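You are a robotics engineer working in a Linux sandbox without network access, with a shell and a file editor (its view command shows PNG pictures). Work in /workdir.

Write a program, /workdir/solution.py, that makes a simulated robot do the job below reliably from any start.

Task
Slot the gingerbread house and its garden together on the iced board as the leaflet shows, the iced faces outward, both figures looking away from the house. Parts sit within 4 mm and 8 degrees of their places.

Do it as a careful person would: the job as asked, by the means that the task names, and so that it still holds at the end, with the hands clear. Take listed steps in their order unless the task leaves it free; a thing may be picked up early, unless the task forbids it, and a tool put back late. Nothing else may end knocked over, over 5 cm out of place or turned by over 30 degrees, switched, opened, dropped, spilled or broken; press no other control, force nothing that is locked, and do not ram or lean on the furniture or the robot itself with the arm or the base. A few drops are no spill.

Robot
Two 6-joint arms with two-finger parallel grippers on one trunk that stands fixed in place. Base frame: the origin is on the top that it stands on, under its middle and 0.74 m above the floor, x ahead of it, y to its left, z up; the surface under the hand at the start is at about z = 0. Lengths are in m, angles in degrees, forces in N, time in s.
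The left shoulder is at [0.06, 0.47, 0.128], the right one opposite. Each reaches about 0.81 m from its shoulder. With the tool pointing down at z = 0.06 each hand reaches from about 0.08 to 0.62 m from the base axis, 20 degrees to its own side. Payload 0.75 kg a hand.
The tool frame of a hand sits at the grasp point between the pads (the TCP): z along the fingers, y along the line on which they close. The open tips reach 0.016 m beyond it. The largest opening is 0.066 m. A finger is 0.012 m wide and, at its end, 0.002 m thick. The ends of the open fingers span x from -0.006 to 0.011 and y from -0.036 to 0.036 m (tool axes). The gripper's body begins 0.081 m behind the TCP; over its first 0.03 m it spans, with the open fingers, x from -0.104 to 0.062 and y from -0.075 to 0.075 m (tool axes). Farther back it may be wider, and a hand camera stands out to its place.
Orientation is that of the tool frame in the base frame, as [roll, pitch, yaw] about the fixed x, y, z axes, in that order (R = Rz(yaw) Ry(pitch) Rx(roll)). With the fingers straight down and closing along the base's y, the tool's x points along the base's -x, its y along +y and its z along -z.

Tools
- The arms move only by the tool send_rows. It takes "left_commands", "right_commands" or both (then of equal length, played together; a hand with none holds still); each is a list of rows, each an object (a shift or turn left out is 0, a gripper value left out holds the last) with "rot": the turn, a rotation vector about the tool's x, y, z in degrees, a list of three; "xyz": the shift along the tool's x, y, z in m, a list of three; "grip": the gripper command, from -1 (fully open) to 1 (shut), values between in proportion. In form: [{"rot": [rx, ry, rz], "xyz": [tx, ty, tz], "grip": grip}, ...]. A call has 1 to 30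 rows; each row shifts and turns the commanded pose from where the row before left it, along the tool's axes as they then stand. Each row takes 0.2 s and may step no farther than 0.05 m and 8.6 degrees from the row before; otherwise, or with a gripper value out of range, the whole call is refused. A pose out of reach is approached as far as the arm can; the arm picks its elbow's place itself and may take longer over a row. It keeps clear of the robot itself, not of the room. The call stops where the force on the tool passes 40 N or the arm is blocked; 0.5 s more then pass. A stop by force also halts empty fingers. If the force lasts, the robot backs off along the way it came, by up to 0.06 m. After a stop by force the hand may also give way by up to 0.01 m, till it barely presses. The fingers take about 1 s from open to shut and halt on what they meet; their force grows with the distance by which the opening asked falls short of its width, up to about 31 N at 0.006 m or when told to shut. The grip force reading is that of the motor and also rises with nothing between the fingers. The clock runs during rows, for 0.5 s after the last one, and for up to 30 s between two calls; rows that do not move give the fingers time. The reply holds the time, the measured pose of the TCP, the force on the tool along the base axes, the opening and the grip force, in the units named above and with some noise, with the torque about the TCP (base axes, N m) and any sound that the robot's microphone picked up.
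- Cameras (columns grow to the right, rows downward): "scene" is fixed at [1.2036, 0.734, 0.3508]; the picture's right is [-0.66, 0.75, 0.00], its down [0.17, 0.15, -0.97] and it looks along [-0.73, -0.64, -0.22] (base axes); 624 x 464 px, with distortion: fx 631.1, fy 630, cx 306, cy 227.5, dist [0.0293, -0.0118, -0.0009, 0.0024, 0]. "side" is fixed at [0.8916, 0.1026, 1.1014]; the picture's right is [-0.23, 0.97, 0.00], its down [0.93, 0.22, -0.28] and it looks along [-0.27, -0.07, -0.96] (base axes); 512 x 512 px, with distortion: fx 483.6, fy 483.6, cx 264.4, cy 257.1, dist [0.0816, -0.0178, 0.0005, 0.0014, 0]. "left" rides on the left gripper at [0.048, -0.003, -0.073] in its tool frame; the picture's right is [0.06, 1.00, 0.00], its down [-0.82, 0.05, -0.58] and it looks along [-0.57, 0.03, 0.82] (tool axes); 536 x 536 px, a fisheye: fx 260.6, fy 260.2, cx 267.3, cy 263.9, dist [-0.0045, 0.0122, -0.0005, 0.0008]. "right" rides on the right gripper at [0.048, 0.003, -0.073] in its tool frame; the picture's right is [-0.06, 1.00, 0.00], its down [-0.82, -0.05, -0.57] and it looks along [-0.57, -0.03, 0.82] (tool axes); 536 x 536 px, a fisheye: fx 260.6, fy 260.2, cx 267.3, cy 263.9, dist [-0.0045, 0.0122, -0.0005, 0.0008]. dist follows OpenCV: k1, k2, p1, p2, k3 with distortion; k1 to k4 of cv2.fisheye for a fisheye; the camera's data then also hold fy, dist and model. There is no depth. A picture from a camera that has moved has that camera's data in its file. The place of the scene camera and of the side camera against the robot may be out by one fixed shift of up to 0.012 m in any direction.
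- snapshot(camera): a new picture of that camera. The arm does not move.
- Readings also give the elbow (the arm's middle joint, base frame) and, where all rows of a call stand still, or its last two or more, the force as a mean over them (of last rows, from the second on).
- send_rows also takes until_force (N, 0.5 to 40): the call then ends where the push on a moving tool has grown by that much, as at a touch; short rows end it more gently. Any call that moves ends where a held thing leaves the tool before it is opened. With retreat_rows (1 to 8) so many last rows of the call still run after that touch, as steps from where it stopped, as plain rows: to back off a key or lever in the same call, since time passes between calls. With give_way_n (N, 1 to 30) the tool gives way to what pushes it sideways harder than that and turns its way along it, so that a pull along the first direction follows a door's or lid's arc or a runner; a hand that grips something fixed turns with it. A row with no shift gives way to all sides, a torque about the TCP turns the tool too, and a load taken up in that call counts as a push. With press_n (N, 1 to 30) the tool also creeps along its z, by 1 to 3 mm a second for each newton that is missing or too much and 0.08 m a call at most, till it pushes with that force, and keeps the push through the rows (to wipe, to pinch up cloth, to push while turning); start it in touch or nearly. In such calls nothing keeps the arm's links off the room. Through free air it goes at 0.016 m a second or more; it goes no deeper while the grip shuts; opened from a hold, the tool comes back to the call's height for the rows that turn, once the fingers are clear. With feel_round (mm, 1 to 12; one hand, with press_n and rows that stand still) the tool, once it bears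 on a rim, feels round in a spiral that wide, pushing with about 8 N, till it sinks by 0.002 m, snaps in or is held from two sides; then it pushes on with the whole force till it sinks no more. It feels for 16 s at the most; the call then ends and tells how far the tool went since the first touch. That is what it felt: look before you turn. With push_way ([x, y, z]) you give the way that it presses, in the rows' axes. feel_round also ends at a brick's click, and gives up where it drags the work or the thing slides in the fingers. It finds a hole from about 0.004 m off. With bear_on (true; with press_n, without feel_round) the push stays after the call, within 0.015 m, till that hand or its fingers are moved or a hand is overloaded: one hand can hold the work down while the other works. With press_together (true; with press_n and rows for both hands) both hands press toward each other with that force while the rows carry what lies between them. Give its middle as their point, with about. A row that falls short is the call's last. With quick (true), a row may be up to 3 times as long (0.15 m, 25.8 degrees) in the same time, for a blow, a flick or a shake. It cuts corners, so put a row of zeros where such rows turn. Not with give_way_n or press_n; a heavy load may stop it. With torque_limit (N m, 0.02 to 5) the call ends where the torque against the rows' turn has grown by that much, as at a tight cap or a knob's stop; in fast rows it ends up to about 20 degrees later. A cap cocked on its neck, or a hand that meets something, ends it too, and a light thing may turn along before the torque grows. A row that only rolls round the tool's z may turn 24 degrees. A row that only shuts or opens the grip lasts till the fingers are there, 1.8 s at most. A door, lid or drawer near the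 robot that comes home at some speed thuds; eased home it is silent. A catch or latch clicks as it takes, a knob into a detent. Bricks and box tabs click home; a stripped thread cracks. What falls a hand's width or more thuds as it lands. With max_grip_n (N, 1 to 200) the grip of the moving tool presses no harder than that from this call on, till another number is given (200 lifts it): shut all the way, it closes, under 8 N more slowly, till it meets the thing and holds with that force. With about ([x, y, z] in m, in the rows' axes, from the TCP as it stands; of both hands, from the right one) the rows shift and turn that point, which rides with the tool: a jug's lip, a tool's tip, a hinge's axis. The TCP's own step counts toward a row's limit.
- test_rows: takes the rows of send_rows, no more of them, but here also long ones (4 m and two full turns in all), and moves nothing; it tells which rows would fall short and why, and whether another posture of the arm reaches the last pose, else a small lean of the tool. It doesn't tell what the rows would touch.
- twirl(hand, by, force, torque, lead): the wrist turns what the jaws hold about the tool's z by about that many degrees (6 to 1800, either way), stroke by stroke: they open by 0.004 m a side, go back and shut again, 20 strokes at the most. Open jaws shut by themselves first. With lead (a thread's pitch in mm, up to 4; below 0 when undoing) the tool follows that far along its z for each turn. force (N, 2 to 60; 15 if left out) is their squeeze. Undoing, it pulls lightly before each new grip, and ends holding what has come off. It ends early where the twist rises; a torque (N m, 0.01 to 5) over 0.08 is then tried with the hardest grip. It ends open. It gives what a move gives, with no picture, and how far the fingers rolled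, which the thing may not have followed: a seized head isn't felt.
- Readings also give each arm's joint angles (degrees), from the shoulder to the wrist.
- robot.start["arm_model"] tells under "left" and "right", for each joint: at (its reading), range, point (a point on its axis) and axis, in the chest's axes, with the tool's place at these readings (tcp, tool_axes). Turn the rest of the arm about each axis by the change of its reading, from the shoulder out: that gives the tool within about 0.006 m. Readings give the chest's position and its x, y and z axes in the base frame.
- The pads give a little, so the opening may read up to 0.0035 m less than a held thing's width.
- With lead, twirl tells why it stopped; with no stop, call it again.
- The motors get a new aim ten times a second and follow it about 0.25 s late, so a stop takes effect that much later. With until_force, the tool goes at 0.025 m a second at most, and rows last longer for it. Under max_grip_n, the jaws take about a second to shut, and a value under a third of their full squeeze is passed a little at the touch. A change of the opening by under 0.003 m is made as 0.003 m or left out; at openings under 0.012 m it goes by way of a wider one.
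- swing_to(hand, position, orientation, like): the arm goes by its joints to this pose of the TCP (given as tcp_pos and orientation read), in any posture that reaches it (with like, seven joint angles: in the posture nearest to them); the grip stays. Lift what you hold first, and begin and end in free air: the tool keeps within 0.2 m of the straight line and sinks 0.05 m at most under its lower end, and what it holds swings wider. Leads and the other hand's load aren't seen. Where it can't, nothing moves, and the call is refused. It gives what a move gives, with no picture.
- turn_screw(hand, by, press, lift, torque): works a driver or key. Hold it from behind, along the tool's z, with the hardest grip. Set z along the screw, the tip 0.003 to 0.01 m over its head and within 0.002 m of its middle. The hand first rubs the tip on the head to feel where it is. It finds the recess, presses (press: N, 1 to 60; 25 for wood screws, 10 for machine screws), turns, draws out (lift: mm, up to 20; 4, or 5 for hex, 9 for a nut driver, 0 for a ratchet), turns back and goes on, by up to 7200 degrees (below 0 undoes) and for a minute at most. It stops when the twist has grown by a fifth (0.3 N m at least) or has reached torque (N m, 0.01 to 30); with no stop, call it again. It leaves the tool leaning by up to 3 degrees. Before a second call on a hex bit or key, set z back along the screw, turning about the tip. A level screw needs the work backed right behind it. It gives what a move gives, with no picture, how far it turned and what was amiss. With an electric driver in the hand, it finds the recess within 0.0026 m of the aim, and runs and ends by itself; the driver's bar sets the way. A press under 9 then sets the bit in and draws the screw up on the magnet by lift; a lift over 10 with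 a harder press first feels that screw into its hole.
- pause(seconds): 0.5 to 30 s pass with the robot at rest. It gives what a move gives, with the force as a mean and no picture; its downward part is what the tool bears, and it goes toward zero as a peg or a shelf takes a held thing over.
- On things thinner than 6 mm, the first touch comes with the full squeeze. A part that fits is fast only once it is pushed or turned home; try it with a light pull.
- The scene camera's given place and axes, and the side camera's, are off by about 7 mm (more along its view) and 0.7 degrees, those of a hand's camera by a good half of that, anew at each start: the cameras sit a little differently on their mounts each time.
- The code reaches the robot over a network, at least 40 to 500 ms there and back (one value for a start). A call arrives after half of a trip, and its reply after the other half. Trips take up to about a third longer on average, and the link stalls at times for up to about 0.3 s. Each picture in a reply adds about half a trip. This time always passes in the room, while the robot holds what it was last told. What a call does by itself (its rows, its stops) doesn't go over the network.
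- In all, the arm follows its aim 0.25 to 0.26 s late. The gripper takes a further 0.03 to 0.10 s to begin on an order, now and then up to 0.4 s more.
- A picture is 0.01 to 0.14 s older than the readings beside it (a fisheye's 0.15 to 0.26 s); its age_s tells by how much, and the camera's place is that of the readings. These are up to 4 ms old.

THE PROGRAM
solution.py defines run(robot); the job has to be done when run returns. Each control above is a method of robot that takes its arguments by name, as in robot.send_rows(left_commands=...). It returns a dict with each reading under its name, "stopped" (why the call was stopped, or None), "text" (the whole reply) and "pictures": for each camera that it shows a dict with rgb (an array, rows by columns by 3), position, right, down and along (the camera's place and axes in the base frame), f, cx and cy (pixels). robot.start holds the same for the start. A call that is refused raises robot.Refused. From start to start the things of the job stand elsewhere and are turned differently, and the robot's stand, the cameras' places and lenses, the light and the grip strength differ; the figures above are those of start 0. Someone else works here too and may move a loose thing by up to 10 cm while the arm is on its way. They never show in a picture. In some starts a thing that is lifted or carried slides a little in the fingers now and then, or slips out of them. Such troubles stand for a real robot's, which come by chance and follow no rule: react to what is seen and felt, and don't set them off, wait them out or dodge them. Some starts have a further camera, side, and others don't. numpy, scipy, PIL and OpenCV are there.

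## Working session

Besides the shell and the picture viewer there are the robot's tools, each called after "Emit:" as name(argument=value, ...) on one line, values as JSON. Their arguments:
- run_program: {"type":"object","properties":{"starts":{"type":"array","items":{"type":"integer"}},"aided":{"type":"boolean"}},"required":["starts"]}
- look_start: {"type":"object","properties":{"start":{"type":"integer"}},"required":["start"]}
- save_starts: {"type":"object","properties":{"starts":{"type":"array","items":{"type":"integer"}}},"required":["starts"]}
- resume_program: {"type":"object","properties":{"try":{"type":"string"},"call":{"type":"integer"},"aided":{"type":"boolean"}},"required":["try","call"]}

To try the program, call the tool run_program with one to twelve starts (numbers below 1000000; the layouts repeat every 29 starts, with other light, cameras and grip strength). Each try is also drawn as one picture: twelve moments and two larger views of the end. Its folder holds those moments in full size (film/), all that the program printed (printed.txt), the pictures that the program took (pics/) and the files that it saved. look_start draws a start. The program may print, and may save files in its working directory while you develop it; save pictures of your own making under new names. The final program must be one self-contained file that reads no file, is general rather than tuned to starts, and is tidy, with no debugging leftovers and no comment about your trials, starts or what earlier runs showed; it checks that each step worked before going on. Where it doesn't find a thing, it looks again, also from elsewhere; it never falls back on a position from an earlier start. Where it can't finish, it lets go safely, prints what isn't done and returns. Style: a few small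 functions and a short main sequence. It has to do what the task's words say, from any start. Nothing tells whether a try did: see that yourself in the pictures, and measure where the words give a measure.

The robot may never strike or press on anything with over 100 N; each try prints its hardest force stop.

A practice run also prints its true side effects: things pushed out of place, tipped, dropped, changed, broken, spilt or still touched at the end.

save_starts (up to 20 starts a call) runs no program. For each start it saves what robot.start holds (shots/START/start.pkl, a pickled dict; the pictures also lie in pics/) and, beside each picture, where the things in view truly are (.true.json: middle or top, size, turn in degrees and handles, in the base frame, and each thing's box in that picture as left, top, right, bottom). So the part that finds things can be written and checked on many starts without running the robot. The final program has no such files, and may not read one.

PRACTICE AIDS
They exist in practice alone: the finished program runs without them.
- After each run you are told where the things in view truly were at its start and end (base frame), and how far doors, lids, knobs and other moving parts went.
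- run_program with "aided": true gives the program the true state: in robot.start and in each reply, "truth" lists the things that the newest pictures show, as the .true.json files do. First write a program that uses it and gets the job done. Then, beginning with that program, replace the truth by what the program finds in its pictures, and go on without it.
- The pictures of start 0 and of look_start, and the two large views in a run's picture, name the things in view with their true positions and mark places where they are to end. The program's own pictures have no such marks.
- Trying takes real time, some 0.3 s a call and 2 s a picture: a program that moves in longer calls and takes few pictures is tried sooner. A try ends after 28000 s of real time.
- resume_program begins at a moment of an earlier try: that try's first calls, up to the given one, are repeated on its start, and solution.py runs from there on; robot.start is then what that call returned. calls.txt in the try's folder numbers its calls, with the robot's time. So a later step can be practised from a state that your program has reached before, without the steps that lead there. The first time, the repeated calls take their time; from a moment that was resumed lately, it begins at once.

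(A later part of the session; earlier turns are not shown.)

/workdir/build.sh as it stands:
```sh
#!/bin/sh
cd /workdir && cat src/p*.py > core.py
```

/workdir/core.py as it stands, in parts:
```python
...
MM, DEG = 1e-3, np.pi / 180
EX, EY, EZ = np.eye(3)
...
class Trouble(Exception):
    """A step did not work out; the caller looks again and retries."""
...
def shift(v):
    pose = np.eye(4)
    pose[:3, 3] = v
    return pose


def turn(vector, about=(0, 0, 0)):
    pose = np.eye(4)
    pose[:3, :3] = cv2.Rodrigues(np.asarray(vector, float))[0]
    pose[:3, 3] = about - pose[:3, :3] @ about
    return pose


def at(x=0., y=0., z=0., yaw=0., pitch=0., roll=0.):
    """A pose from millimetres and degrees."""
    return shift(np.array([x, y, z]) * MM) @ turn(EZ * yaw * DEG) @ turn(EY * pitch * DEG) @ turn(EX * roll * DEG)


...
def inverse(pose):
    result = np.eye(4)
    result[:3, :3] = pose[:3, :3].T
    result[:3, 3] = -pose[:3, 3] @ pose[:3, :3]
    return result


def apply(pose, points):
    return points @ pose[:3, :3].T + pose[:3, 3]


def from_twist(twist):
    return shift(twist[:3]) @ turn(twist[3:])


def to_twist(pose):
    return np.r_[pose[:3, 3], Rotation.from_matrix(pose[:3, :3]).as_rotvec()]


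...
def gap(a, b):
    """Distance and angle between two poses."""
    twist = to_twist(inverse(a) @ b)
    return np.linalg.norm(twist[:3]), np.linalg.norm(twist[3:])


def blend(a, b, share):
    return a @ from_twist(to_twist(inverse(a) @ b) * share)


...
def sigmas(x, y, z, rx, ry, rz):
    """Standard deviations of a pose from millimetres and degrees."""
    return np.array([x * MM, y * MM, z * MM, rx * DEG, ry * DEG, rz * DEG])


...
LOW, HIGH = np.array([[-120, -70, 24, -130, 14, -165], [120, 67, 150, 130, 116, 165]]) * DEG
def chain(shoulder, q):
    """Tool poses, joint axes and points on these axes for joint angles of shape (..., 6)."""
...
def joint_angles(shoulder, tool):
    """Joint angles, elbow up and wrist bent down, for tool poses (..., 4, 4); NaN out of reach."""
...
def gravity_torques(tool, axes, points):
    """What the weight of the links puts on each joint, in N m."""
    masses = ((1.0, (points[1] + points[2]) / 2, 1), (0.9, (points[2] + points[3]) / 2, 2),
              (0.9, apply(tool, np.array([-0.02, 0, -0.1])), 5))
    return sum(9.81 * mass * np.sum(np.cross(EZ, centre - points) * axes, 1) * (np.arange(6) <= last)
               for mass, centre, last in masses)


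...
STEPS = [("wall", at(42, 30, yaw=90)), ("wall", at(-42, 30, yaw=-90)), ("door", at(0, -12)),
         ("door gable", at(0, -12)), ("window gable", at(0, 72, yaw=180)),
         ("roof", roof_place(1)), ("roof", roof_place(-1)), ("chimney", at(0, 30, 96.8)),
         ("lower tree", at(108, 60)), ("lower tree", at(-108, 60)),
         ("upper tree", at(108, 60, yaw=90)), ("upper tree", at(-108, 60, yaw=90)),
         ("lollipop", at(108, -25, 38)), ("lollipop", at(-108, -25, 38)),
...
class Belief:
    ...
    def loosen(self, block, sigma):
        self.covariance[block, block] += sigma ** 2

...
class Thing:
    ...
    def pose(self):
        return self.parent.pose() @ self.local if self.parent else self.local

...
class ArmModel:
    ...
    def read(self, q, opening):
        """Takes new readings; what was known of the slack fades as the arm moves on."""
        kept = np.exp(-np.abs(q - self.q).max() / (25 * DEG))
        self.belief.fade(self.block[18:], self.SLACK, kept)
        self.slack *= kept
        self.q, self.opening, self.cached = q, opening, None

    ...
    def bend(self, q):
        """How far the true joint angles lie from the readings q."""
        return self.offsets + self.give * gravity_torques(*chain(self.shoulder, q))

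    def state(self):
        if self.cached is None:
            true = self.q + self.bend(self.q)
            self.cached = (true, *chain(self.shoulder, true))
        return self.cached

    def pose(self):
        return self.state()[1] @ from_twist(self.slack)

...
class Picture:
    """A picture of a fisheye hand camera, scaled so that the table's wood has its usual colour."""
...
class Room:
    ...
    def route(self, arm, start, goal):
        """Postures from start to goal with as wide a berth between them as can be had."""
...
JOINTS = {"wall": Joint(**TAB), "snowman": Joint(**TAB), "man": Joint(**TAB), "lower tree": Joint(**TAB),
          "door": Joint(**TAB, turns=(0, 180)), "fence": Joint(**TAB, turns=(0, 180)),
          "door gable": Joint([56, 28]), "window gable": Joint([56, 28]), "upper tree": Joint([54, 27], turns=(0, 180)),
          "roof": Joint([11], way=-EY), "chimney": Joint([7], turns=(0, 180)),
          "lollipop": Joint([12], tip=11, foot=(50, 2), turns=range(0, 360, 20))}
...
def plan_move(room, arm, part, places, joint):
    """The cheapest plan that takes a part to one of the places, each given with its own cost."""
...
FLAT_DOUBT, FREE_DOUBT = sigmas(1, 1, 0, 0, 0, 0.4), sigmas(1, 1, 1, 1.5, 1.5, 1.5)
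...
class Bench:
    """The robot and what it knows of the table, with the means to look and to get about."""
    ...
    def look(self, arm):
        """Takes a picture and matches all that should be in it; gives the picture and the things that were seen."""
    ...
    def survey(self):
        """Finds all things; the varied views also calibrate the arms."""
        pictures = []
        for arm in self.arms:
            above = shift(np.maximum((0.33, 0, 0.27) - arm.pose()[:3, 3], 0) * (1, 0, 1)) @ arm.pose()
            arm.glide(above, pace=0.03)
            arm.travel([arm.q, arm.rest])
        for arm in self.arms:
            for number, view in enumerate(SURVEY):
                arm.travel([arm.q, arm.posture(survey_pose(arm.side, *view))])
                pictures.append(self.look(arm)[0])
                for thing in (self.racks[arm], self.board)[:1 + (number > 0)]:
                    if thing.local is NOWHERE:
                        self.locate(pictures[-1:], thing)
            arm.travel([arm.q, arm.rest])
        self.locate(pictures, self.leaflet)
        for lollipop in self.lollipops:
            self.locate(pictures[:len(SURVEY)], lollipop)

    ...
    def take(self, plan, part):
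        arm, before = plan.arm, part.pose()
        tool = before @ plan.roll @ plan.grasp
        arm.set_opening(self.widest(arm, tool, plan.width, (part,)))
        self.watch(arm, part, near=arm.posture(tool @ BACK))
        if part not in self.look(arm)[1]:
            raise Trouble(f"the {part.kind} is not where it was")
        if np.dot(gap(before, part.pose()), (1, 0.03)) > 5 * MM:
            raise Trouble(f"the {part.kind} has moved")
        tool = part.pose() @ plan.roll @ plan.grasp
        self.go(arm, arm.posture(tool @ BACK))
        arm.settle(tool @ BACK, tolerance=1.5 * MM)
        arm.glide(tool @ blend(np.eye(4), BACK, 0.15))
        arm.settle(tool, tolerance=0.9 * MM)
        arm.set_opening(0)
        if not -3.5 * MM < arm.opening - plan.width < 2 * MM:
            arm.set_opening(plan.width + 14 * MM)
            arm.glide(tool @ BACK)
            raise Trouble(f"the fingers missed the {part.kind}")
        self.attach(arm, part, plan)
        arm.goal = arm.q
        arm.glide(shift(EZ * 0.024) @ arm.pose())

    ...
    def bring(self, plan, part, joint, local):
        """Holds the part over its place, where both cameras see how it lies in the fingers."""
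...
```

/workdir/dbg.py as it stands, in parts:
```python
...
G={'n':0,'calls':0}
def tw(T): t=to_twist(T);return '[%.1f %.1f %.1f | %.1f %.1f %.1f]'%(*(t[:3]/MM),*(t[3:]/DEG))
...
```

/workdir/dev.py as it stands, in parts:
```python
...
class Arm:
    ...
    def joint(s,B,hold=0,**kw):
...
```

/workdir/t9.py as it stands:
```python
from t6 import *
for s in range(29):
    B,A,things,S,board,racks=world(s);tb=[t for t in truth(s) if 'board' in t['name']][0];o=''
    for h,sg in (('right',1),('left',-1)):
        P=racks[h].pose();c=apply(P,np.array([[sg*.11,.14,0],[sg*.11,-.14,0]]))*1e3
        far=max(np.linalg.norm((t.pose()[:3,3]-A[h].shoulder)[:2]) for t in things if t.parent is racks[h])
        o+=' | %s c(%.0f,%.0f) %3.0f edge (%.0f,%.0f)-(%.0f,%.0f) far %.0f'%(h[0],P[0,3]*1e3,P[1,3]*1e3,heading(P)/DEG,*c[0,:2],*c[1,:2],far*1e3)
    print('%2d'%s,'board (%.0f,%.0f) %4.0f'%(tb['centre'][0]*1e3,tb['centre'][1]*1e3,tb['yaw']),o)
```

View /workdir/w/stair.png

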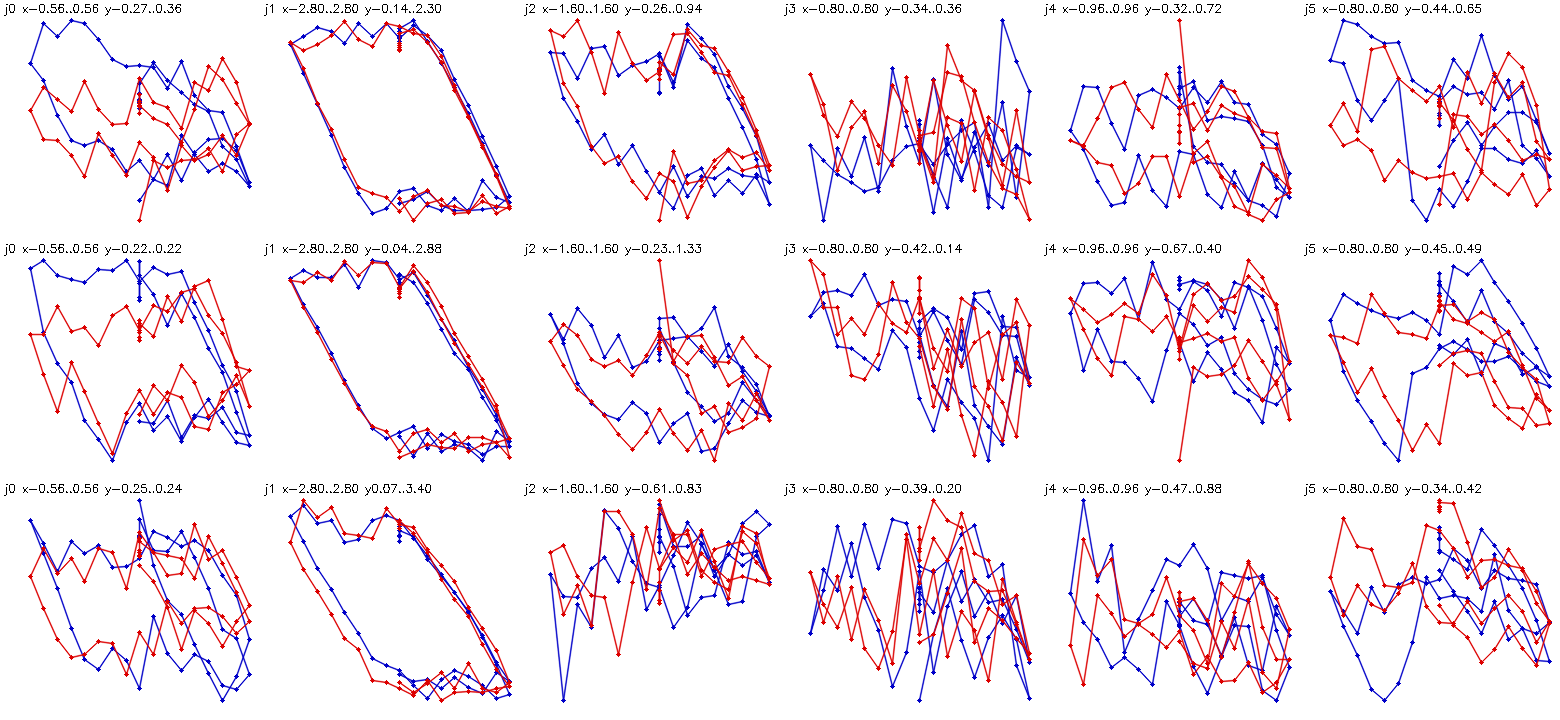

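```bash
cd /workdir
cat > src/p6_arm.py <<'EOF'


# ---------------------------------------------------------------- moving

class Arm(ArmModel):
    """Drives an arm whose soft joints stick until the command leads them by some play; poses are true ones."""

    STIFFNESS = np.array([43, 265, 227, 10.4, 37, 10.4])

    def __init__(self, robot, belief, name):
        super().__init__(belief, name)
        self.robot, self.command = robot, None
        self.take_readings(robot.start)

    def take_readings(self, reply):
        tool = shift(reply[self.name + "_tcp_pos"])
        tool[:3, :3] = Rotation.from_euler("xyz", reply[self.name + "_orientation"], degrees=True).as_matrix()
        q = joint_angles(self.shoulder, tool)
        if np.isnan(q).any():
            q = np.delete(reply[self.name + "_joint angles"], 2) * DEG * np.where((1, 0, 0, 1, 0, 1), -self.side, 1)
        self.read(q, reply[self.name + "_width"])
        if reply.get("stopped"):
            self.command = self.q
            raise Trouble(f"the {self.name} arm stopped: {reply['stopped']}")

    def posture(self, pose):
        q = joint_angles(self.shoulder, pose @ inverse(from_twist(self.slack)))
        if not ((q > LOW - 7 * DEG) & (q < HIGH + 7 * DEG)).all():
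            raise Trouble(f"a pose is out of the {self.name} arm's reach")
        return q

    def reading(self, posture):
        return posture - self.bend(posture - self.bend(posture))

    def aim(self, q, lean):
        """The command under which the joints read q while they slide in the direction of the lean."""
        load = -gravity_torques(*chain(self.shoulder, q))
        play = np.array([0.12, 0.1, 0.1, 0.05, 0.18, 0.15]) + np.array([0, 0.13, 0.06, 0, 0, 0]) * np.abs(load)
        return q + (play * lean + np.array([0, 0.165, 0.085, 0, 0, 0]) * load) * DEG

    def anchor(self, command):
        """Sets the command outright, in free air, so that no error piles up from row to row."""
        tool = chain(self.shoulder, command)[0]
        try:
            self.take_readings(self.robot.swing_to(
                hand=self.name, position=tool[:3, 3].tolist(),
                orientation=Rotation.from_matrix(tool[:3, :3]).as_euler("xyz", degrees=True).tolist()))
        except self.robot.Refused:
            pass
        self.command = command

    def send(self, commands, grip=None):
        poses = chain(self.shoulder, np.vstack([self.command, *commands]))[0]
        twists = [to_twist(inverse(a) @ b) for a, b in zip(poses, poses[1:])]
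        rows = [{"xyz": twist[:3].tolist(), "rot": (twist[3:] / DEG).tolist()} for twist in twists]
        if grip is not None:
            rows[0]["grip"] = float(grip)
        for first in range(0, len(rows), 30):
            self.take_readings(self.robot.send_rows(**{self.name + "_commands": rows[first:first + 30]}))
        self.command = commands[-1]

    def rows_to(self, start, end, pace):
        poses = chain(self.shoulder, np.linspace(start, end, 9))[0]
        distance, angle = 8 * np.max([gap(a, b) for a, b in zip(poses, poses[1:])], 0)
        return list(np.linspace(start, end, int(max(distance / pace, angle / min(8 * DEG, 5 * pace))) + 2)[1:])

    def drive(self, goals, pace, rests=0):
        """Takes the joints through readings; before a joint turns round, its play is taken up."""
        commands, q = [self.command], self.q
        for goal in goals:
            lean = np.clip((goal - q) / (0.08 * DEG), -1, 1)
            if np.abs(self.aim(q, lean) - commands[-1]).max() > 0.3 * DEG:
                commands += self.rows_to(commands[-1], self.aim(q, lean), 0.04)
            commands += self.rows_to(commands[-1], self.aim(goal, lean), pace)
            q = goal
        self.send(commands[1:] + commands[-1:] * rests)

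    def travel(self, route):
        self.drive([self.reading(q) for before, q in zip(route, route[1:]) if np.any(q != before)] or [self.q], 0.03)
        self.anchor(self.command)

    def glide(self, *poses, pace=6 * MM):
        """Moves the hand along straight lines through poses."""
        poses = [self.pose(), *poses]
        self.drive([self.reading(self.posture(blend(a, b, share))) for a, b in zip(poses, poses[1:])
                    for share in np.linspace(0, 1, int(np.dot(gap(a, b), (60, 10))) + 2)[1:]], pace)

    def levers(self, spot):
        """How a spot of the tool moves and turns with each joint."""
        _, _, axes, points = self.state()
        return np.vstack([np.cross(axes, apply(self.pose(), spot) - points).T, axes.T])

    def error(self, target, spot):
        return np.r_[apply(target, spot) - apply(self.pose(), spot), to_twist(target @ inverse(self.pose()))[3:]]

    def step(self, target, spot, force=np.zeros(3), rests=2):
        """A short move that brings a spot of the tool to where it is at a target pose, and pushes there."""
        weights = 1 / sigmas(0.3, 0.3, 0.8, 0.5, 0.5, 0.3)
        levers = self.levers(spot)
        scaled = levers * weights[:, None]
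        change = np.linalg.solve(scaled.T @ scaled + np.eye(6) * 1000, scaled.T @ (self.error(target, spot) * weights))
        self.drive([self.q + change + force @ levers[:3] / self.STIFFNESS], 3 * MM, rests)

    def settle(self, target, spot=np.zeros(3), tolerance=0.8 * MM):
        """Works the hand toward a pose until the spot is within the tolerance, or as near as it gets."""
        for _ in range(4):
            if np.linalg.norm(self.error(target, spot) * (1, 1, 0.3, 0.02, 0.02, 0.04)) < tolerance:
                break
            self.step(target, spot)

    def relax(self):
        self.drive([self.q], 5 * MM)

    def set_opening(self, width):
        if abs(width - self.opening) > 3 * MM:
            self.send([self.command], np.clip(1 - width / 0.033, -1, 1))

    def snapshot(self):
        return Picture(self, self.robot.snapshot(camera=self.name)["pictures"][self.name])
EOF
python - <<'EOF'
p='/workdir/src/p7_job.py';s=open(p).read()
s=s.replace("        arm.goal = arm.q\n","")
s=s.replace("""            arm.glide(above, pace=0.03)
""","""            arm.anchor(arm.aim(arm.q, 0))
            arm.glide(above, pace=0.03)
""")
open(p,'w').write(s)
EOF
./build.sh; python -c "
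from core import *
S=np.array([.06,-.47,.128])
for q in ([25,5,100,10,60,20],[45,28,70,10,75,20],[42,42,42,15,85,20]): print(gravity_torques(*chain(S,np.array(q)*DEG)))"
cat > solution.py <<'EOF'
import sys; sys.path.insert(0,'/workdir')
from dbg import *
def run(robot):
    b=Bench(robot);G['looks']=0;b.survey()
    kind,local=STEPS[0];joint=JOINTS[kind]
    part=[t for t in b.things if t.kind=='wall'][0];a=b.right
    plan=plan_move(b.room,a,part,[(b.board.pose()@local,0)],joint);b.take(plan,part)
    for slot in (0,1):
        local=STEPS[slot][1]
        if slot: local=local@at(yaw=180)
        b.bring(plan,part,joint,local);place=b.board.pose()@local
        print('slot',slot,'q',a.q/DEG,'y.radial %.2f'%(place[:3,1]@turn(EZ*a.q[0])[:3,0]))
        def hand(*s): return joint.pose(place,*s)@inverse(part.local)
        def where(tip):
            rel=inverse(place)@part.pose();e=joint.foot-EY*np.sign(tip)*joint.half;return ((apply(rel,e)-e)/MM-(0,0,10))*(1,np.sign(tip),1)
        for tip in (11,-11,18):
            for x0,y0 in ((0,1.5),(1.2,3),(-1.2,0.5),(0,2.2)):
              try:
                s=np.sign(tip);aside=(x0,s*y0);spot=apply(part.local,joint.foot)
                a.glide(hand(26*MM,tip,aside));a.anchor(a.command)
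                l0,b0=part.local,b.board.pose();b.belief.loosen(part.block,FREE_DOUBT);b.belief.loosen(b.board.block,FLAT_DOUBT*.5);b.look(b.left);b.look(a)
                print('      slip',tw(inverse(l0)@part.local),'board',tw(inverse(b0)@b.board.pose()))
                place=b.board.pose()@local;spot=apply(part.local,joint.foot);far=-s*place[:3,1]
                a.step(hand(20*MM,tip,aside),spot);o='tip %d want %.1f %.1f: %s'%(tip,x0,y0,where(tip))
                a.step(hand(15*MM,tip,aside),spot);o+=' %s'%where(tip)
                a.step(hand(5*MM,tip,aside),spot);o+=' press %s'%where(tip)
                a.step(a.pose(),spot,far*1.0);o+=' slide %s'%where(tip)
                a.step(a.pose(),spot,far*1.0-EZ*3)
                print(o,'end',where(tip));a.relax()
              except Trouble as e: print(e)
        a.glide(hand(30*MM))
EOF
```

```text
[ 0.          6.15442508  4.22596283 -0.05662745  0.37975739  0.04301977]
[ 0.          8.57086907  4.20671109 -0.08007292  0.26623514  0.0356582 ]
[ 0.          9.8086422   4.28085484 -0.16420298  0.32280662  0.05405615]
```

Emit:
run_program(starts=[3])

```text
start 3: the program ran to its end; ended at 444 s after 281 calls; force stops 0; side effects: house wall1 is still touched; picture: runs/021_start3/film.png
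truly, at the start (base frame, m): iced house board middle [0.473, 0.002, 0.009], turned 165.0 degrees; chocolate door middle [0.546, -0.223, 0.035], turned 90.0 degrees; door gable middle [0.38, -0.333, 0.058], turned 90.0 degrees; window gable middle [0.325, -0.333, 0.058], turned 90.0 degrees; gingerbread man middle [0.559, 0.274, 0.04], turned 82.0 degrees; sugar snowman middle [0.568, 0.343, 0.038], turned 82.0 degrees; gingerbread wall middle [0.435, -0.333, 0.043], turned 90.0 degrees; lower tree half middle [0.436, -0.218, 0.042], turned 90.0 degrees; upper tree half middle [0.381, -0.218, 0.047], turned 90.0 degrees; gingerbread fence middle [0.492, 0.303, 0.031], turned 82.0 degrees; gingerbread wall middle [0.49, -0.333, 0.043], turned 90.0 degrees; lower tree half middle [0.491, -0.218, 0.042], turned 90.0 degrees; upper tree half middle [0.326, -0.218, 0.047], turned 90.0 degrees; gingerbread fence middle [0.505, 0.402, 0.031], turned 82.0 degrees; gingerbread roof middle [0.42, 0.328, 0.05], turned 82.0 degrees; red lollipop middle [0.301, 0.259, 0.007], turned -173.0 degrees
truly, at the end (base frame, m): iced house board middle [0.449, -0.007, 0.009], turned 166.0 degrees; chocolate door middle [0.546, -0.223, 0.035], turned 90.0 degrees; door gable middle [0.38, -0.333, 0.058], turned 90.0 degrees; window gable middle [0.325, -0.333, 0.058], turned 90.0 degrees; gingerbread man middle [0.559, 0.274, 0.04], turned 82.0 degrees; sugar snowman middle [0.568, 0.343, 0.038], turned 82.0 degrees; gingerbread wall middle [0.435, -0.333, 0.043], turned 90.0 degrees; lower tree half middle [0.436, -0.218, 0.042], turned 90.0 degrees; upper tree half middle [0.381, -0.218, 0.047], turned 90.0 degrees; gingerbread fence middle [0.492, 0.303, 0.031], turned 82.0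 degrees; gingerbread wall middle [0.481, -0.046, 0.077], turned -104.0 degrees; lower tree half middle [0.491, -0.218, 0.042], turned 90.0 degrees; upper tree half middle [0.326, -0.218, 0.047], turned 90.0 degrees; gingerbread fence middle [0.505, 0.402, 0.031], turned 82.0 degrees; gingerbread roof middle [0.42, 0.328, 0.05], turned 82.0 degrees; gingerbread roof middle [0.355, 0.337, 0.05], turned 82.0 degrees
  9.5] [0.2 0.3 4. ] press [ 1.2  2.1 -2.8] slide [ 1.3  1.5 -3.3] end [ 1.5  0.2 -3.8]
      slip [-0.1 0.0 -0.2 | 0.8 -0.1 -0.2] board [0.7 0.9 -0.0 | -0.0 0.0 0.1]
tip 18 want 1.2 3.0: [1.2 2.5 8.6] [1.2 2.3 4.3] press [0.3 2.7 1. ] slide [0.4 0.6 0.9] end [ 2.4 -2.9 -3.3]
      slip [-1.3 0.2 -0.0 | 0.0 0.2 -0.3] board [1.8 1.2 -0.0 | -0.0 0.0 -0.2]
tip 18 want -1.2 0.5: [-0.8 -0.4  9.5] [-1.8 -0.4  4.5] press [-1.   0.4 -1.6] slide [-0.9 -0.6 -2.1] end [-0.5 -2.1 -3. ]
      slip [-0.1 -0.1 0.4 | -0.0 -0.0 0.0] board [3.3 0.9 -0.0 | -0.0 0.0 0.0]
tip 18 want 0.0 2.2: [0.7 2.3 8.5] [0.  2.6 3.8] press [-1.5  3.   1.7] slide [-1.   0.6  1.6] end [ 0.2 -2.  -0.7]
slot 1 q [ 44.8  41.1  54.4   1.2  68.1 -33. ] y.radial 0.53
      slip [0.0 0.7 0.5 | 0.5 -0.2 -0.3] board [0.6 0.4 0.0 | -0.0 -0.0 -0.1]
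tip 11 want 0.0 1.5: [0.3 1.1 9. ] [-0.4  1.   6.6] press [ 0.9  2.9 -4.9] slide [ 1.8  0.4 -5.9] end [ 1.8 -3.7 -9.3]
      slip [0.6 -0.2 -1.3 | 0.1 0.2 0.1] board [6.3 0.3 0.0 | -0.0 0.0 -0.4]
tip 11 want 1.2 3.0: [ 1.9  3.1 10.8] [2.  3.1 3.3] press [ 1.1  3.  -5.4] slide [ 1.8  2.2 -5.9] end [  2.6  -2.5 -10.9]
      slip [-0.0 -0.3 -2.5 | -0.2 0.1 -0.1] board [5.5 0.6 -0.0 | -0.0 0.0 -0.3]
tip 11 want -1.2 0.5: [-0.4  0.9 10.5] [ 0.  -0.7  2.8] press [-1.3  0.  -3.6] slide [-4.8 -8.8 -3.7] end [ -4.5 -11.7  -4.4]
      slip [-1.7 -0.4 -2.8 | -0.4 0.2 -0.1] board [2.8 1.4 -0.0 | 0.0 -0.0 0.0]
tip 11 want 0.0 2.2: [ 0.2  3.5 10.3] [0.8 2.3 6.4] press [-0.1  2.1 -6.1] slide [-3.1 -5.1 -6.2] end [-2.7 -8.4 -6.7]
a pose is out of the right arm's reach
a pose is out of the right arm's reach
a pose is out of the right arm's reach
a pose is out of the right arm's reach
      slip [0.0 -0.3 -1.1 | -0.2 0.6 0.1] board [-1.8 -1.3 0.0 | -0.0 -0.0 -0.0]
tip 18 want 0.0 1.5: [0.5 0.7 7. ] [1.2 0.6 2. ] press [ 1.2  1.1 -7.3] slide [ 0.3 -4.  -7.7] end [-0.9 -7.2 -8.5]
      slip [-0.0 -0.1 -1.5 | -0.2 0.2 -0.1] board [0.1 -0.2 0.0 | -0.0 -0.0 0.0]
tip 18 want 1.2 3.0: [2.3 2.7 7.5] [2.  2.3 3.1] press [ 2.2  2.9 -7.1] slide [-1.4 -7.3 -8.6] end [ -1.9 -11.2  -9.7]
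      slip [-0.0 0.1 -0.4 | 0.1 0.1 -0.0] board [0.1 -0.2 0.0 | -0.0 -0.0 0.1]
tip 18 want -1.2 0.5: [-0.  -0.3  7.4] [-0.8  0.4  3.5] press [-0.4  0.4 -7.4] slide [ -2.8 -10.3  -9.3] end [ -3.  -15.2 -10.2]
      slip [-0.1 -0.1 -0.3 | -0.1 0.2 0.0] board [0.1 -0.2 0.0 | -0.0 -0.0 0.0]
tip 18 want 0.0 2.2: [1.3 0.6 9.3] [0.5 0.8 2.8] press [ 0.7  0.7 -7.5] slide [ -2.7 -10.2  -9. ] end [ -3.3 -14.3 -10.8]
```

```bash
cd /workdir; sed 's/  */ /g' runs/021_start3/printed.txt | head -28
```

```text
TAKE wall right cost 0.1 width 6 lean 15 tip 11 grasp at [-2. 0. 53.] calls 20
slot 0 q [ 53.2 33.9 67. -3.5 61.9 -21.3] y.radial 0.38
 slip [0.5 -0.3 0.0 | -0.3 -0.1 -0.1] board [0.5 -0.7 -0.0 | 0.0 0.0 0.1]
tip 11 want 0.0 1.5: [0.4 1.1 8.1] [0.9 1.7 3.1] press [-1. 1.9 -1.7] slide [-1.2 -0.2 -2. ] end [ 1. -5.2 -6.5]
 slip [-0.1 0.2 0.2 | 0.5 -0.1 -0.0] board [5.0 -0.4 0.0 | -0.0 0.0 -0.2]
tip 11 want 1.2 3.0: [1.9 3.3 8.1] [1.6 3.5 3.8] press [-0.2 3.8 -0.9] slide [-1.5 -0.9 -0.9] end [ 0.6 -5.2 -6.1]
 slip [-0.0 0.3 0.5 | 0.4 0.0 0.1] board [5.1 0.6 0.0 | -0.0 0.0 -0.4]
tip 11 want -1.2 0.5: [ 0.1 -0. 8.9] [ 0.1 -0.2 4.2] press [-0.8 0.4 -4.9] slide [-0.2 -0.6 -5.2] end [ 1.3 -3.1 -8.7]
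 slip [-0.2 0.3 0.9 | 0.4 0.3 0.0] board [3.6 1.6 0.0 | -0.0 0.0 -0.6]
tip 11 want 0.0 2.2: [0.4 3.1 7.9] [-0.1 2.6 7.1] press [-1.3 2.5 0.2] slide [-2. -0.3 0.5] end [ 0.7 -2.4 -4.5]
 slip [-0.1 -0.7 0.1 | -0.6 -0.3 0.2] board [1.4 1.1 -0.0 | -0.0 0.0 -0.6]
tip -11 want 0.0 1.5: [ 0.3 0.6 10.7] [1. 0.8 5.9] press [-0.6 0.7 -4.7] slide [-0.1 -1.5 -4.1] end [ 0.2 -2.7 -7.1]
 slip [0.2 -0.2 0.4 | -0.3 0.0 0.2] board [-1.3 -0.4 -0.0 | -0.0 0.0 1.5]
tip -11 want 1.2 3.0: [2.1 3.4 8.2] [1.4 3. 4.1] press [0.3 1.5 1.3] slide [ 1.1 -2.4 1.4] end [ 5.6 -7. -5.4]
 slip [0.2 0.3 0.3 | 0.4 -0.2 -0.2] board [-5.6 4.8 -0.0 | -0.0 0.0 0.7]
tip -11 want -1.2 0.5: [-0.2 0.7 6.1] [-1. 1. 5.1] press [ 0.2 0.1 -5.3] slide [ 1. -1.2 -5. ] end [ 1.7 -3.2 -6.4]
 slip [-0.3 0.0 0.0 | -0.0 0.4 0.1] board [-2.0 1.7 0.0 | -0.0 -0.0 0.7]
tip -11 want 0.0 2.2: [0.1 2.3 8.7] [1. 2. 2.9] press [-0.8 0.5 1.9] slide [-0.4 -2.5 2.6] end [ 2.4 -4.9 -1.6]
 slip [1.4 1.5 0.1 | 0.9 0.4 0.2] board [-2.8 0.4 0.0 | -0.0 0.0 0.2]
tip 18 want 0.0 1.5: [-0.3 1.1 9.5] [0.2 0.3 4. ] press [ 1.2 2.1 -2.8] slide [ 1.3 1.5 -3.3] end [ 1.5 0.2 -3.8]
 slip [-0.1 0.0 -0.2 | 0.8 -0.1 -0.2] board [0.7 0.9 -0.0 | -0.0 0.0 0.1]
tip 18 want 1.2 3.0: [1.2 2.5 8.6] [1.2 2.3 4.3] press [0.3 2.7 1. ] slide [0.4 0.6 0.9] end [ 2.4 -2.9 -3.3]
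 slip [-1.3 0.2 -0.0 | 0.0 0.2 -0.3] board [1.8 1.2 -0.0 | -0.0 0.0 -0.2]
tip 18 want -1.2 0.5: [-0.8 -0.4 9.5] [-1.8 -0.4 4.5] press [-1. 0.4 -1.6] slide [-0.9 -0.6 -2.1] end [-0.5 -2.1 -3. ]
 slip [-0.1 -0.1 0.4 | -0.0 -0.0 0.0] board [3.3 0.9 -0.0 | -0.0 0.0 0.0]
tip 18 want 0.0 2.2: [0.7 2.3 8.5] [0. 2.6 3.8] press [-1.5 3. 1.7] slide [-1. 0.6 1.6] end [ 0.2 -2. -0.7]
slot 1 q [ 44.8 41.1 54.4 1.2 68.1 -33. ] y.radial 0.53
 slip [0.0 0.7 0.5 | 0.5 -0.2 -0.3] board [0.6 0.4 0.0 | -0.0 -0.0 -0.1]
```

```bash
cd /workdir/runs/021_start3; ls look*.jpg | wc -l; python -c "
import cv2,numpy as np,glob
f=sorted(glob.glob('look*.jpg'))
ims=[cv2.imread(x) for x in (f[-16],f[-15],f[-2],f[-1])]
cv2.imwrite('../../w/m.jpg',cv2.resize(np.vstack([np.hstack(ims[:2]),np.hstack(ims[2:])]),None,fx=.7,fy=.7,interpolation=cv2.INTER_AREA))"
```

```text
59
```

View /workdir/w/m.jpg

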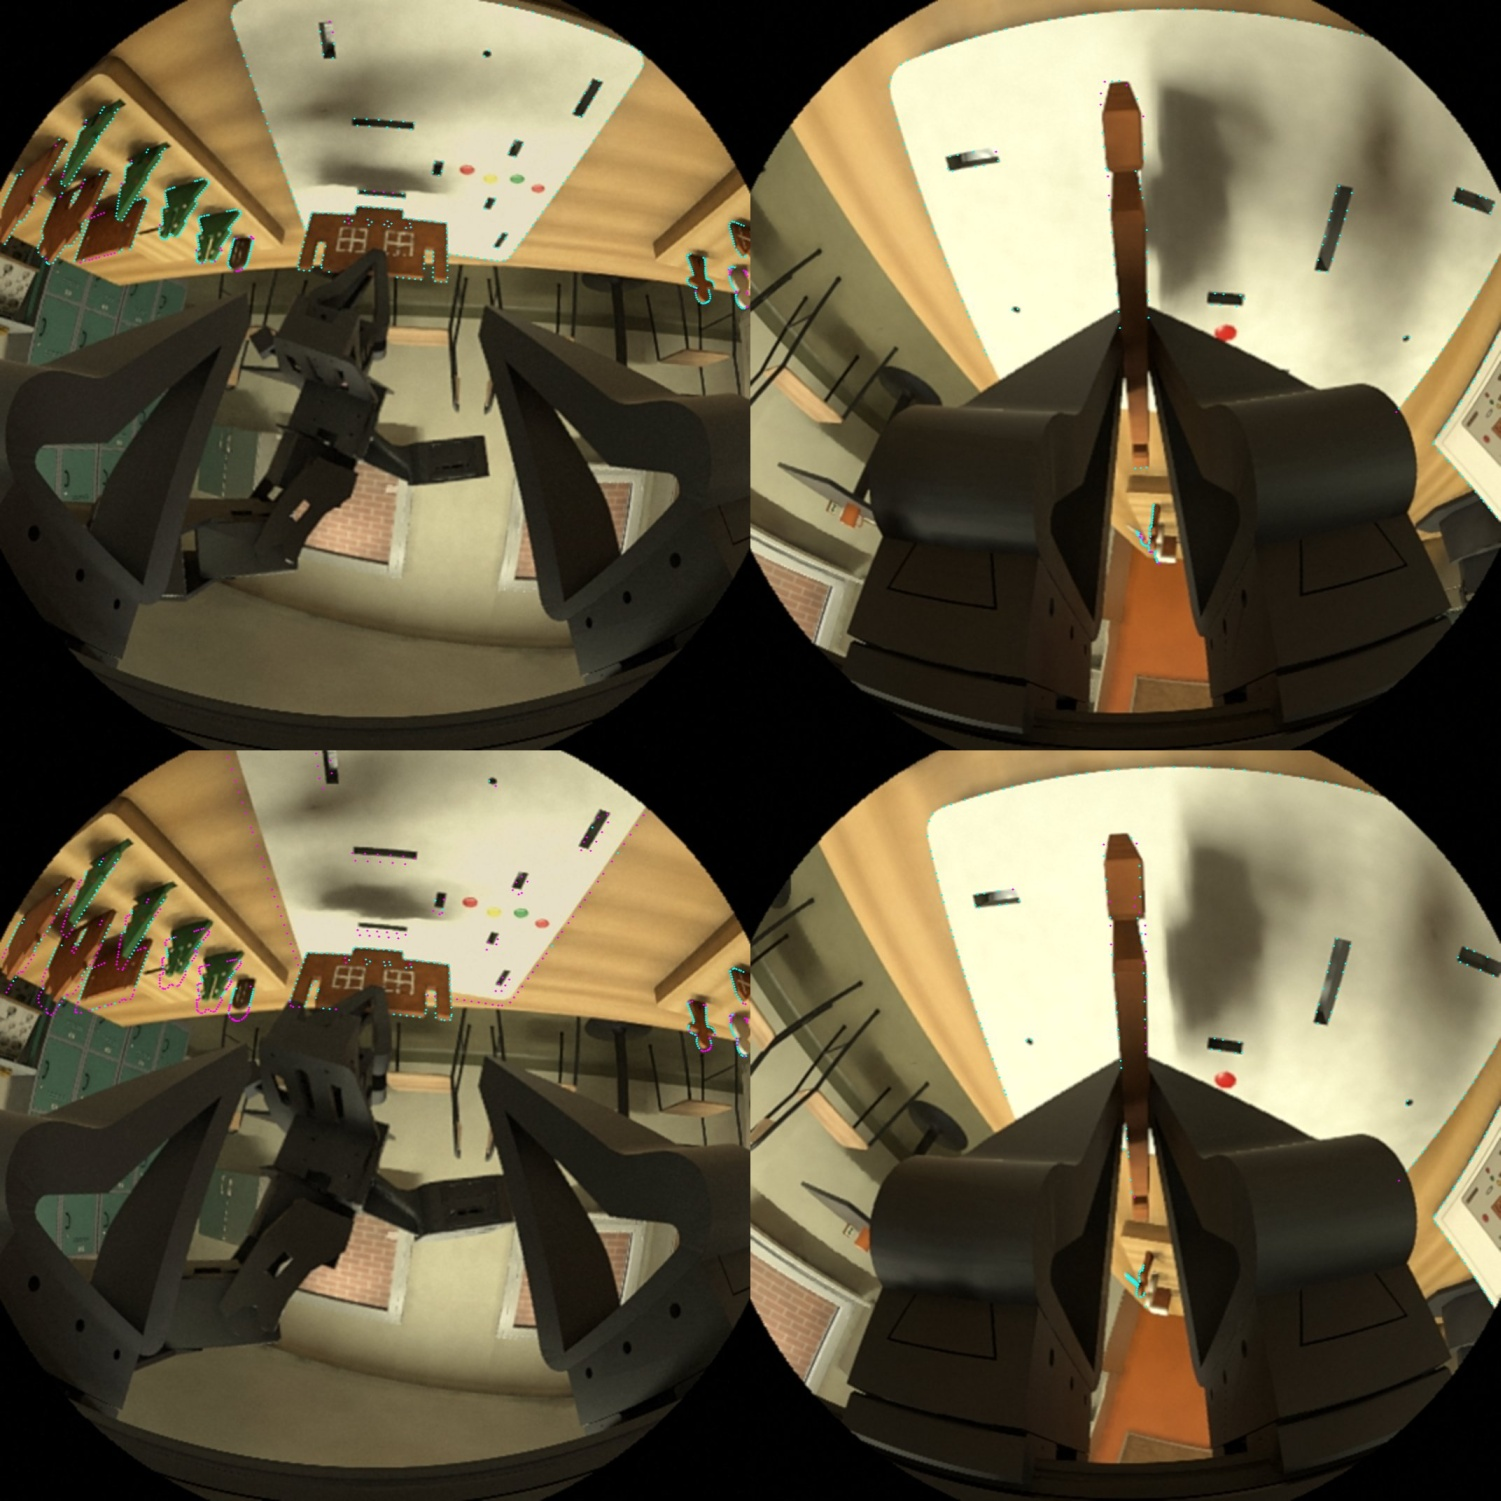

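```bash
cd /workdir
python - <<'EOF'
import pickle,numpy as np
log=pickle.load(open('runs/012_start3/log.pkl','rb'))
for e in log[:6]:
    print(e[0],[ (type(x).__name__ if not isinstance(x,dict) else list(x.keys())) for x in e[1:]])
EOF
sed -n 112,114p dev.py
```

```text
start [['stopped', 'text', 'time_s', 'left_tcp_pos', 'left_orientation', 'left_contact_force', 'left_torque', 'left_width', 'left_finger_force', 'left_joint angles', 'left_elbow', 'right_tcp_pos', 'right_orientation', 'right_contact_force', 'right_torque', 'right_width', 'right_finger_force', 'right_joint angles', 'right_elbow', 'chest position', 'chest axes', 'pictures', 'arm_model']]
move ['str', 'ndarray', ['stopped', 'text', 'time_s', 'left_tcp_pos', 'left_orientation', 'left_contact_force', 'left_torque', 'left_width', 'left_finger_force', 'left_joint angles', 'left_elbow', 'right_tcp_pos', 'right_orientation', 'right_contact_force', 'right_torque', 'right_width', 'right_finger_force', 'right_joint angles', 'right_elbow', "left joints allow a turn about the tool's z of", 'chest position', 'chest axes'], []]
move ['str', 'ndarray', ['stopped', 'text', 'time_s', 'left_tcp_pos', 'left_orientation', 'left_contact_force', 'left_torque', 'left_width', 'left_finger_force', 'left_joint angles', 'left_elbow', 'right_tcp_pos', 'right_orientation', 'right_contact_force', 'right_torque', 'right_width', 'right_finger_force', 'right_joint angles', 'right_elbow', "left joints allow a turn about the tool's z of", 'chest position', 'chest axes'], []]
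move ['str', 'ndarray', ['stopped', 'text', 'time_s', 'left_tcp_pos', 'left_orientation', 'left_contact_force', 'left_torque', 'left_width', 'left_finger_force', 'left_joint angles', 'left_elbow', 'right_tcp_pos', 'right_orientation', 'right_contact_force', 'right_torque', 'right_width', 'right_finger_force', 'right_joint angles', 'right_elbow', "right joints allow a turn about the tool's z of", 'chest position', 'chest axes'], []]
move ['str', 'ndarray', ['stopped', 'text', 'time_s', 'left_tcp_pos', 'left_orientation', 'left_contact_force', 'left_torque', 'left_width', 'left_finger_force', 'left_joint angles', 'left_elbow', 'right_tcp_pos', 'right_orientation', 'right_contact_force', 'right_torque', 'right_width', 'right_finger_force', 'right_joint angles', 'right_elbow', "right joints allow a turn about the tool's z of", 'chest position', 'chest axes'], []]
move ['str', 'ndarray', ['stopped', 'text', 'time_s', 'left_tcp_pos', 'left_orientation', 'left_contact_force', 'left_mean force', 'left_torque', 'left_width', 'left_finger_force', 'left_joint angles', 'left_elbow', 'right_tcp_pos', 'right_orientation', 'right_contact_force', 'right_mean force', 'right_torque', 'right_width', 'right_finger_force', 'right_joint angles', 'right_elbow', "left joints allow a turn about the tool's z of", 'chest position', 'chest axes'], []]
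    def snap(s,tag=''):
        r=s.robot.snapshot(camera=s.h);p=r['pictures'][s.h];s.log.append(('pic',s.h,p,tag,r.get('truth')));return p
    def show(s,tag=''):
```

```bash
cd /workdir; python - <<'EOF'
p='/workdir/src/p6_arm.py';s=open(p).read()
s=s.replace('''        self.robot, self.command = robot, None
        self.take_readings(robot.start)
''','''        self.robot, self.command, self.partner = robot, None, None
        self.take_readings(robot.start)
''')
s=s.replace('''        self.read(q, reply[self.name + "_width"])
        if reply.get("stopped"):
''','''        self.read(q, reply[self.name + "_width"])

    def hear(self, reply):
        self.take_readings(reply)
        self.partner.take_readings(reply)
        if reply["stopped"]:
''')
s=s.replace("self.take_readings(self.robot.swing_to(","self.hear(self.robot.swing_to(").replace("self.take_readings(self.robot.send_rows(","self.hear(self.robot.send_rows(")
s=s.replace('''    def anchor(self, command):
        """Sets the command outright, in free air, so that no error piles up from row to row."""
        tool =''','''    def anchor(self):
        """Sets the command outright, in free air, to the one under which the arm stays where it is."""
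        command = self.aim(self.q, 0)
        tool =''')
s=s.replace('''        self.drive([self.reading(q) for before, q in zip(route, route[1:]) if np.any(q != before)] or [self.q], 0.03)
        self.anchor(self.command)
''','''        self.drive([self.reading(q) for before, q in zip(route, route[1:]) if np.any(q != before)] or [self.q], 0.03, 3)
        self.anchor()
''')
s=s.replace('''        return Picture(self, self.robot.snapshot(camera=self.name)["pictures"][self.name])
''','''        reply = self.robot.snapshot(camera=self.name)
        self.hear(reply)
        return Picture(self, reply["pictures"][self.name])
''')
open(p,'w').write(s)
EOF
cat > solution.py <<'EOF'
def run(robot):
    r=robot.snapshot(camera='left');print(list(r),r['text'],list(r['pictures']['left']))
EOF
python t9.py 2>/dev/null | head -32
```

```text
 0 board (527,-53)  -92  | r c(485,-353)  76 edge (376,-213)-(648,-280) far 571 | l c(538,319)  95 edge (408,197)-(687,222) far 630
 1 board (540,36) -100  | r c(470,-268)  89 edge (332,-156)-(612,-161) far 587 | l c(514,364)  78 edge (354,286)-(628,228) far 581
 2 board (525,64)   88  | r c(493,-246)  98 edge (339,-156)-(616,-117) far 615 | l c(547,382)  80 edge (390,298)-(666,249) far 609
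 3 board (473,2)  165  | r c(436,-293)  90 edge (296,-183)-(576,-183) far 545 | l c(460,359)  82 edge (306,269)-(583,230) far 536
 4 board (546,-48)    9  | r c(473,-333)  89 edge (335,-221)-(615,-226) far 563 | l c(530,269)  98 edge (407,141)-(684,180) far 642
 5 board (507,-25)   18  | r c(507,-375)  90 edge (367,-265)-(647,-265) far 581 | l c(494,300)  98 edge (371,172)-(648,211) far 597
 6 board (517,31) -140  | r c(501,-274)  92 edge (357,-169)-(637,-159) far 611 | l c(491,365)  90 edge (351,255)-(631,255) far 569
 7 board (515,39)   72  | r c(472,-275)  90 edge (332,-165)-(612,-165) far 585 | l c(519,372)  94 edge (387,253)-(667,272) far 596
 8 board (529,-45)  -46  | r c(469,-369)  94 edge (322,-269)-(601,-249) far 544 | l c(501,293)  76 edge (339,220)-(610,152) far 597
 9 board (529,62)  -99  | r c(492,-244)  94 edge (345,-144)-(624,-124) far 617 | l c(503,384) 103 edge (391,246)-(664,309) far 581
10 board (547,22)   72  | r c(469,-279)  87 edge (335,-162)-(615,-177) far 582 | l c(538,360)  82 edge (384,270)-(661,231) far 609
11 board (508,20) -133  | r c(503,-304)  86 edge (371,-185)-(651,-204) far 603 | l c(496,329)  93 edge (362,212)-(642,227) far 587
12 board (516,40)   27  | r c(485,-270)  92 edge (341,-165)-(621,-155) far 598 | l c(503,371)  92 edge (367,256)-(646,266) far 579
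13 board (541,52)   84  | r c(495,-267)  95 edge (345,-170)-(624,-146) far 607 | l c(522,372)  88 edge (378,267)-(658,257) far 594
14 board (482,75) -103  | r c(475,-250)  97 edge (323,-158)-(601,-124) far 598 | l c(524,375)  85 edge (374,278)-(653,254) far 593
15 board (502,75)    9  | r c(475,-245)  94 edge (328,-145)-(607,-125) far 602 | l c(512,398) 100 edge (393,265)-(668,314) far 585
16 board (480,-36)   90  | r c(485,-340) 103 edge (323,-264)-(596,-201) far 562 | l c(502,257)  97 edge (377,131)-(655,165) far 621
17 board (448,63)   86  | r c(477,-247)  96 edge (326,-152)-(605,-123) far 601 | l c(555,369)  86 edge (408,269)-(687,249) far 626
18 board (509,86)  -87  | r c(484,-271)  93 edge (338,-168)-(618,-153) far 597 | l c(530,409)  98 edge (407,281)-(684,320) far 600
19 board (500,79)  -19  | r c(482,-271)  83 edge (357,-145)-(635,-179) far 597 | l c(529,407)  99 edge (408,276)-(685,320) far 600
20 board (500,-95)    3  | r c(490,-384)  79 edge (373,-249)-(648,-302) far 567 | l c(483,276) 101 edge (366,141)-(641,194) far 595
21 board (517,51) -171  | r c(484,-247) 102 edge (324,-169)-(598,-111) far 605 | l c(505,370)  90 edge (365,260)-(645,260) far 580
22 board (461,15)  -72  | r c(421,-308)  89 edge (283,-196)-(563,-201) far 525 | l c(447,313)  88 edge (303,208)-(583,198) far 545
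23 board (523,31) -121  | r c(475,-274)  89 edge (337,-162)-(617,-167) far 589 | l c(552,410)  91 edge (414,298)-(694,303) far 616
24 board (508,53)   23  | r c(493,-267)  81 edge (372,-136)-(649,-180) far 609 | l c(547,399)  96 edge (420,275)-(698,304) far 618
25 board (528,101)  165  | r c(500,-261)  85 edge (370,-139)-(649,-164) far 618 | l c(493,400)  96 edge (366,276)-(644,305) far 565
26 board (462,-21)   95  | r c(445,-312)  93 edge (299,-209)-(579,-194) far 544 | l c(450,361)  94 edge (318,242)-(598,261) far 533
27 board (505,94)    0  | r c(487,-251)  86 edge (355,-132)-(635,-151) far 611 | l c(489,370)  96 edge (362,246)-(640,275) far 568
28 board (501,-70) -169  | r c(477,-357)  84 edge (350,-233)-(628,-262) far 561 | l c(517,313)  85 edge (367,216)-(646,192) far 608
```

Emit:
run_program(starts=[3])

```text
start 3: the program ran to its end; ended at 0 s after 1 calls; force stops 0; side effects: none; picture: runs/022_start3/film.png
truly, at the start (base frame, m): iced house board middle [0.473, 0.002, 0.009], turned 165.0 degrees; chocolate door middle [0.546, -0.223, 0.035], turned 90.0 degrees; door gable middle [0.38, -0.333, 0.058], turned 90.0 degrees; window gable middle [0.325, -0.333, 0.058], turned 90.0 degrees; gingerbread man middle [0.559, 0.274, 0.04], turned 82.0 degrees; sugar snowman middle [0.568, 0.343, 0.038], turned 82.0 degrees; gingerbread wall middle [0.435, -0.333, 0.043], turned 90.0 degrees; lower tree half middle [0.436, -0.218, 0.042], turned 90.0 degrees; upper tree half middle [0.381, -0.218, 0.047], turned 90.0 degrees; gingerbread fence middle [0.492, 0.303, 0.031], turned 82.0 degrees; gingerbread wall middle [0.49, -0.333, 0.043], turned 90.0 degrees; lower tree half middle [0.491, -0.218, 0.042], turned 90.0 degrees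; upper tree half middle [0.326, -0.218, 0.047], turned 90.0 degrees; gingerbread fence middle [0.505, 0.402, 0.031], turned 82.0 degrees; gingerbread roof middle [0.42, 0.328, 0.05], turned 82.0 degrees; red lollipop middle [0.301, 0.259, 0.007], turned -173.0 degrees
truly, at the end (base frame, m): iced house board middle [0.473, 0.002, 0.009], turned 165.0 degrees; chocolate door middle [0.546, -0.223, 0.035], turned 90.0 degrees; door gable middle [0.38, -0.333, 0.058], turned 90.0 degrees; window gable middle [0.325, -0.333, 0.058], turned 90.0 degrees; gingerbread man middle [0.559, 0.274, 0.04], turned 82.0 degrees; sugar snowman middle [0.568, 0.343, 0.038], turned 82.0 degrees; gingerbread wall middle [0.435, -0.333, 0.043], turned 90.0 degrees; lower tree half middle [0.436, -0.218, 0.042], turned 90.0 degrees; upper tree half middle [0.381, -0.218, 0.047], turned 90.0 degrees; gingerbread fence middle [0.492, 0.303, 0.031], turned 82.0 degrees; gingerbread wall middle [0.49, -0.333, 0.043], turned 90.0 degrees; lower tree half middle [0.491, -0.218, 0.042], turned 90.0 degrees; upper tree half middle [0.326, -0.218, 0.047], turned 90.0 degrees; gingerbread fence middle [0.505, 0.402, 0.031], turned 82.0 degrees; gingerbread roof middle [0.42, 0.328, 0.05], turned 82.0 degrees; red lollipop middle [0.301, 0.259, 0.007], turned -173.0 degrees
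['stopped', 'text', 'taken', 'pictures'] taken ['position', 'right', 'down', 'along', 'f', 'cx', 'cy', 'fy', 'dist', 'model', 'age_s', 'rgb']
```

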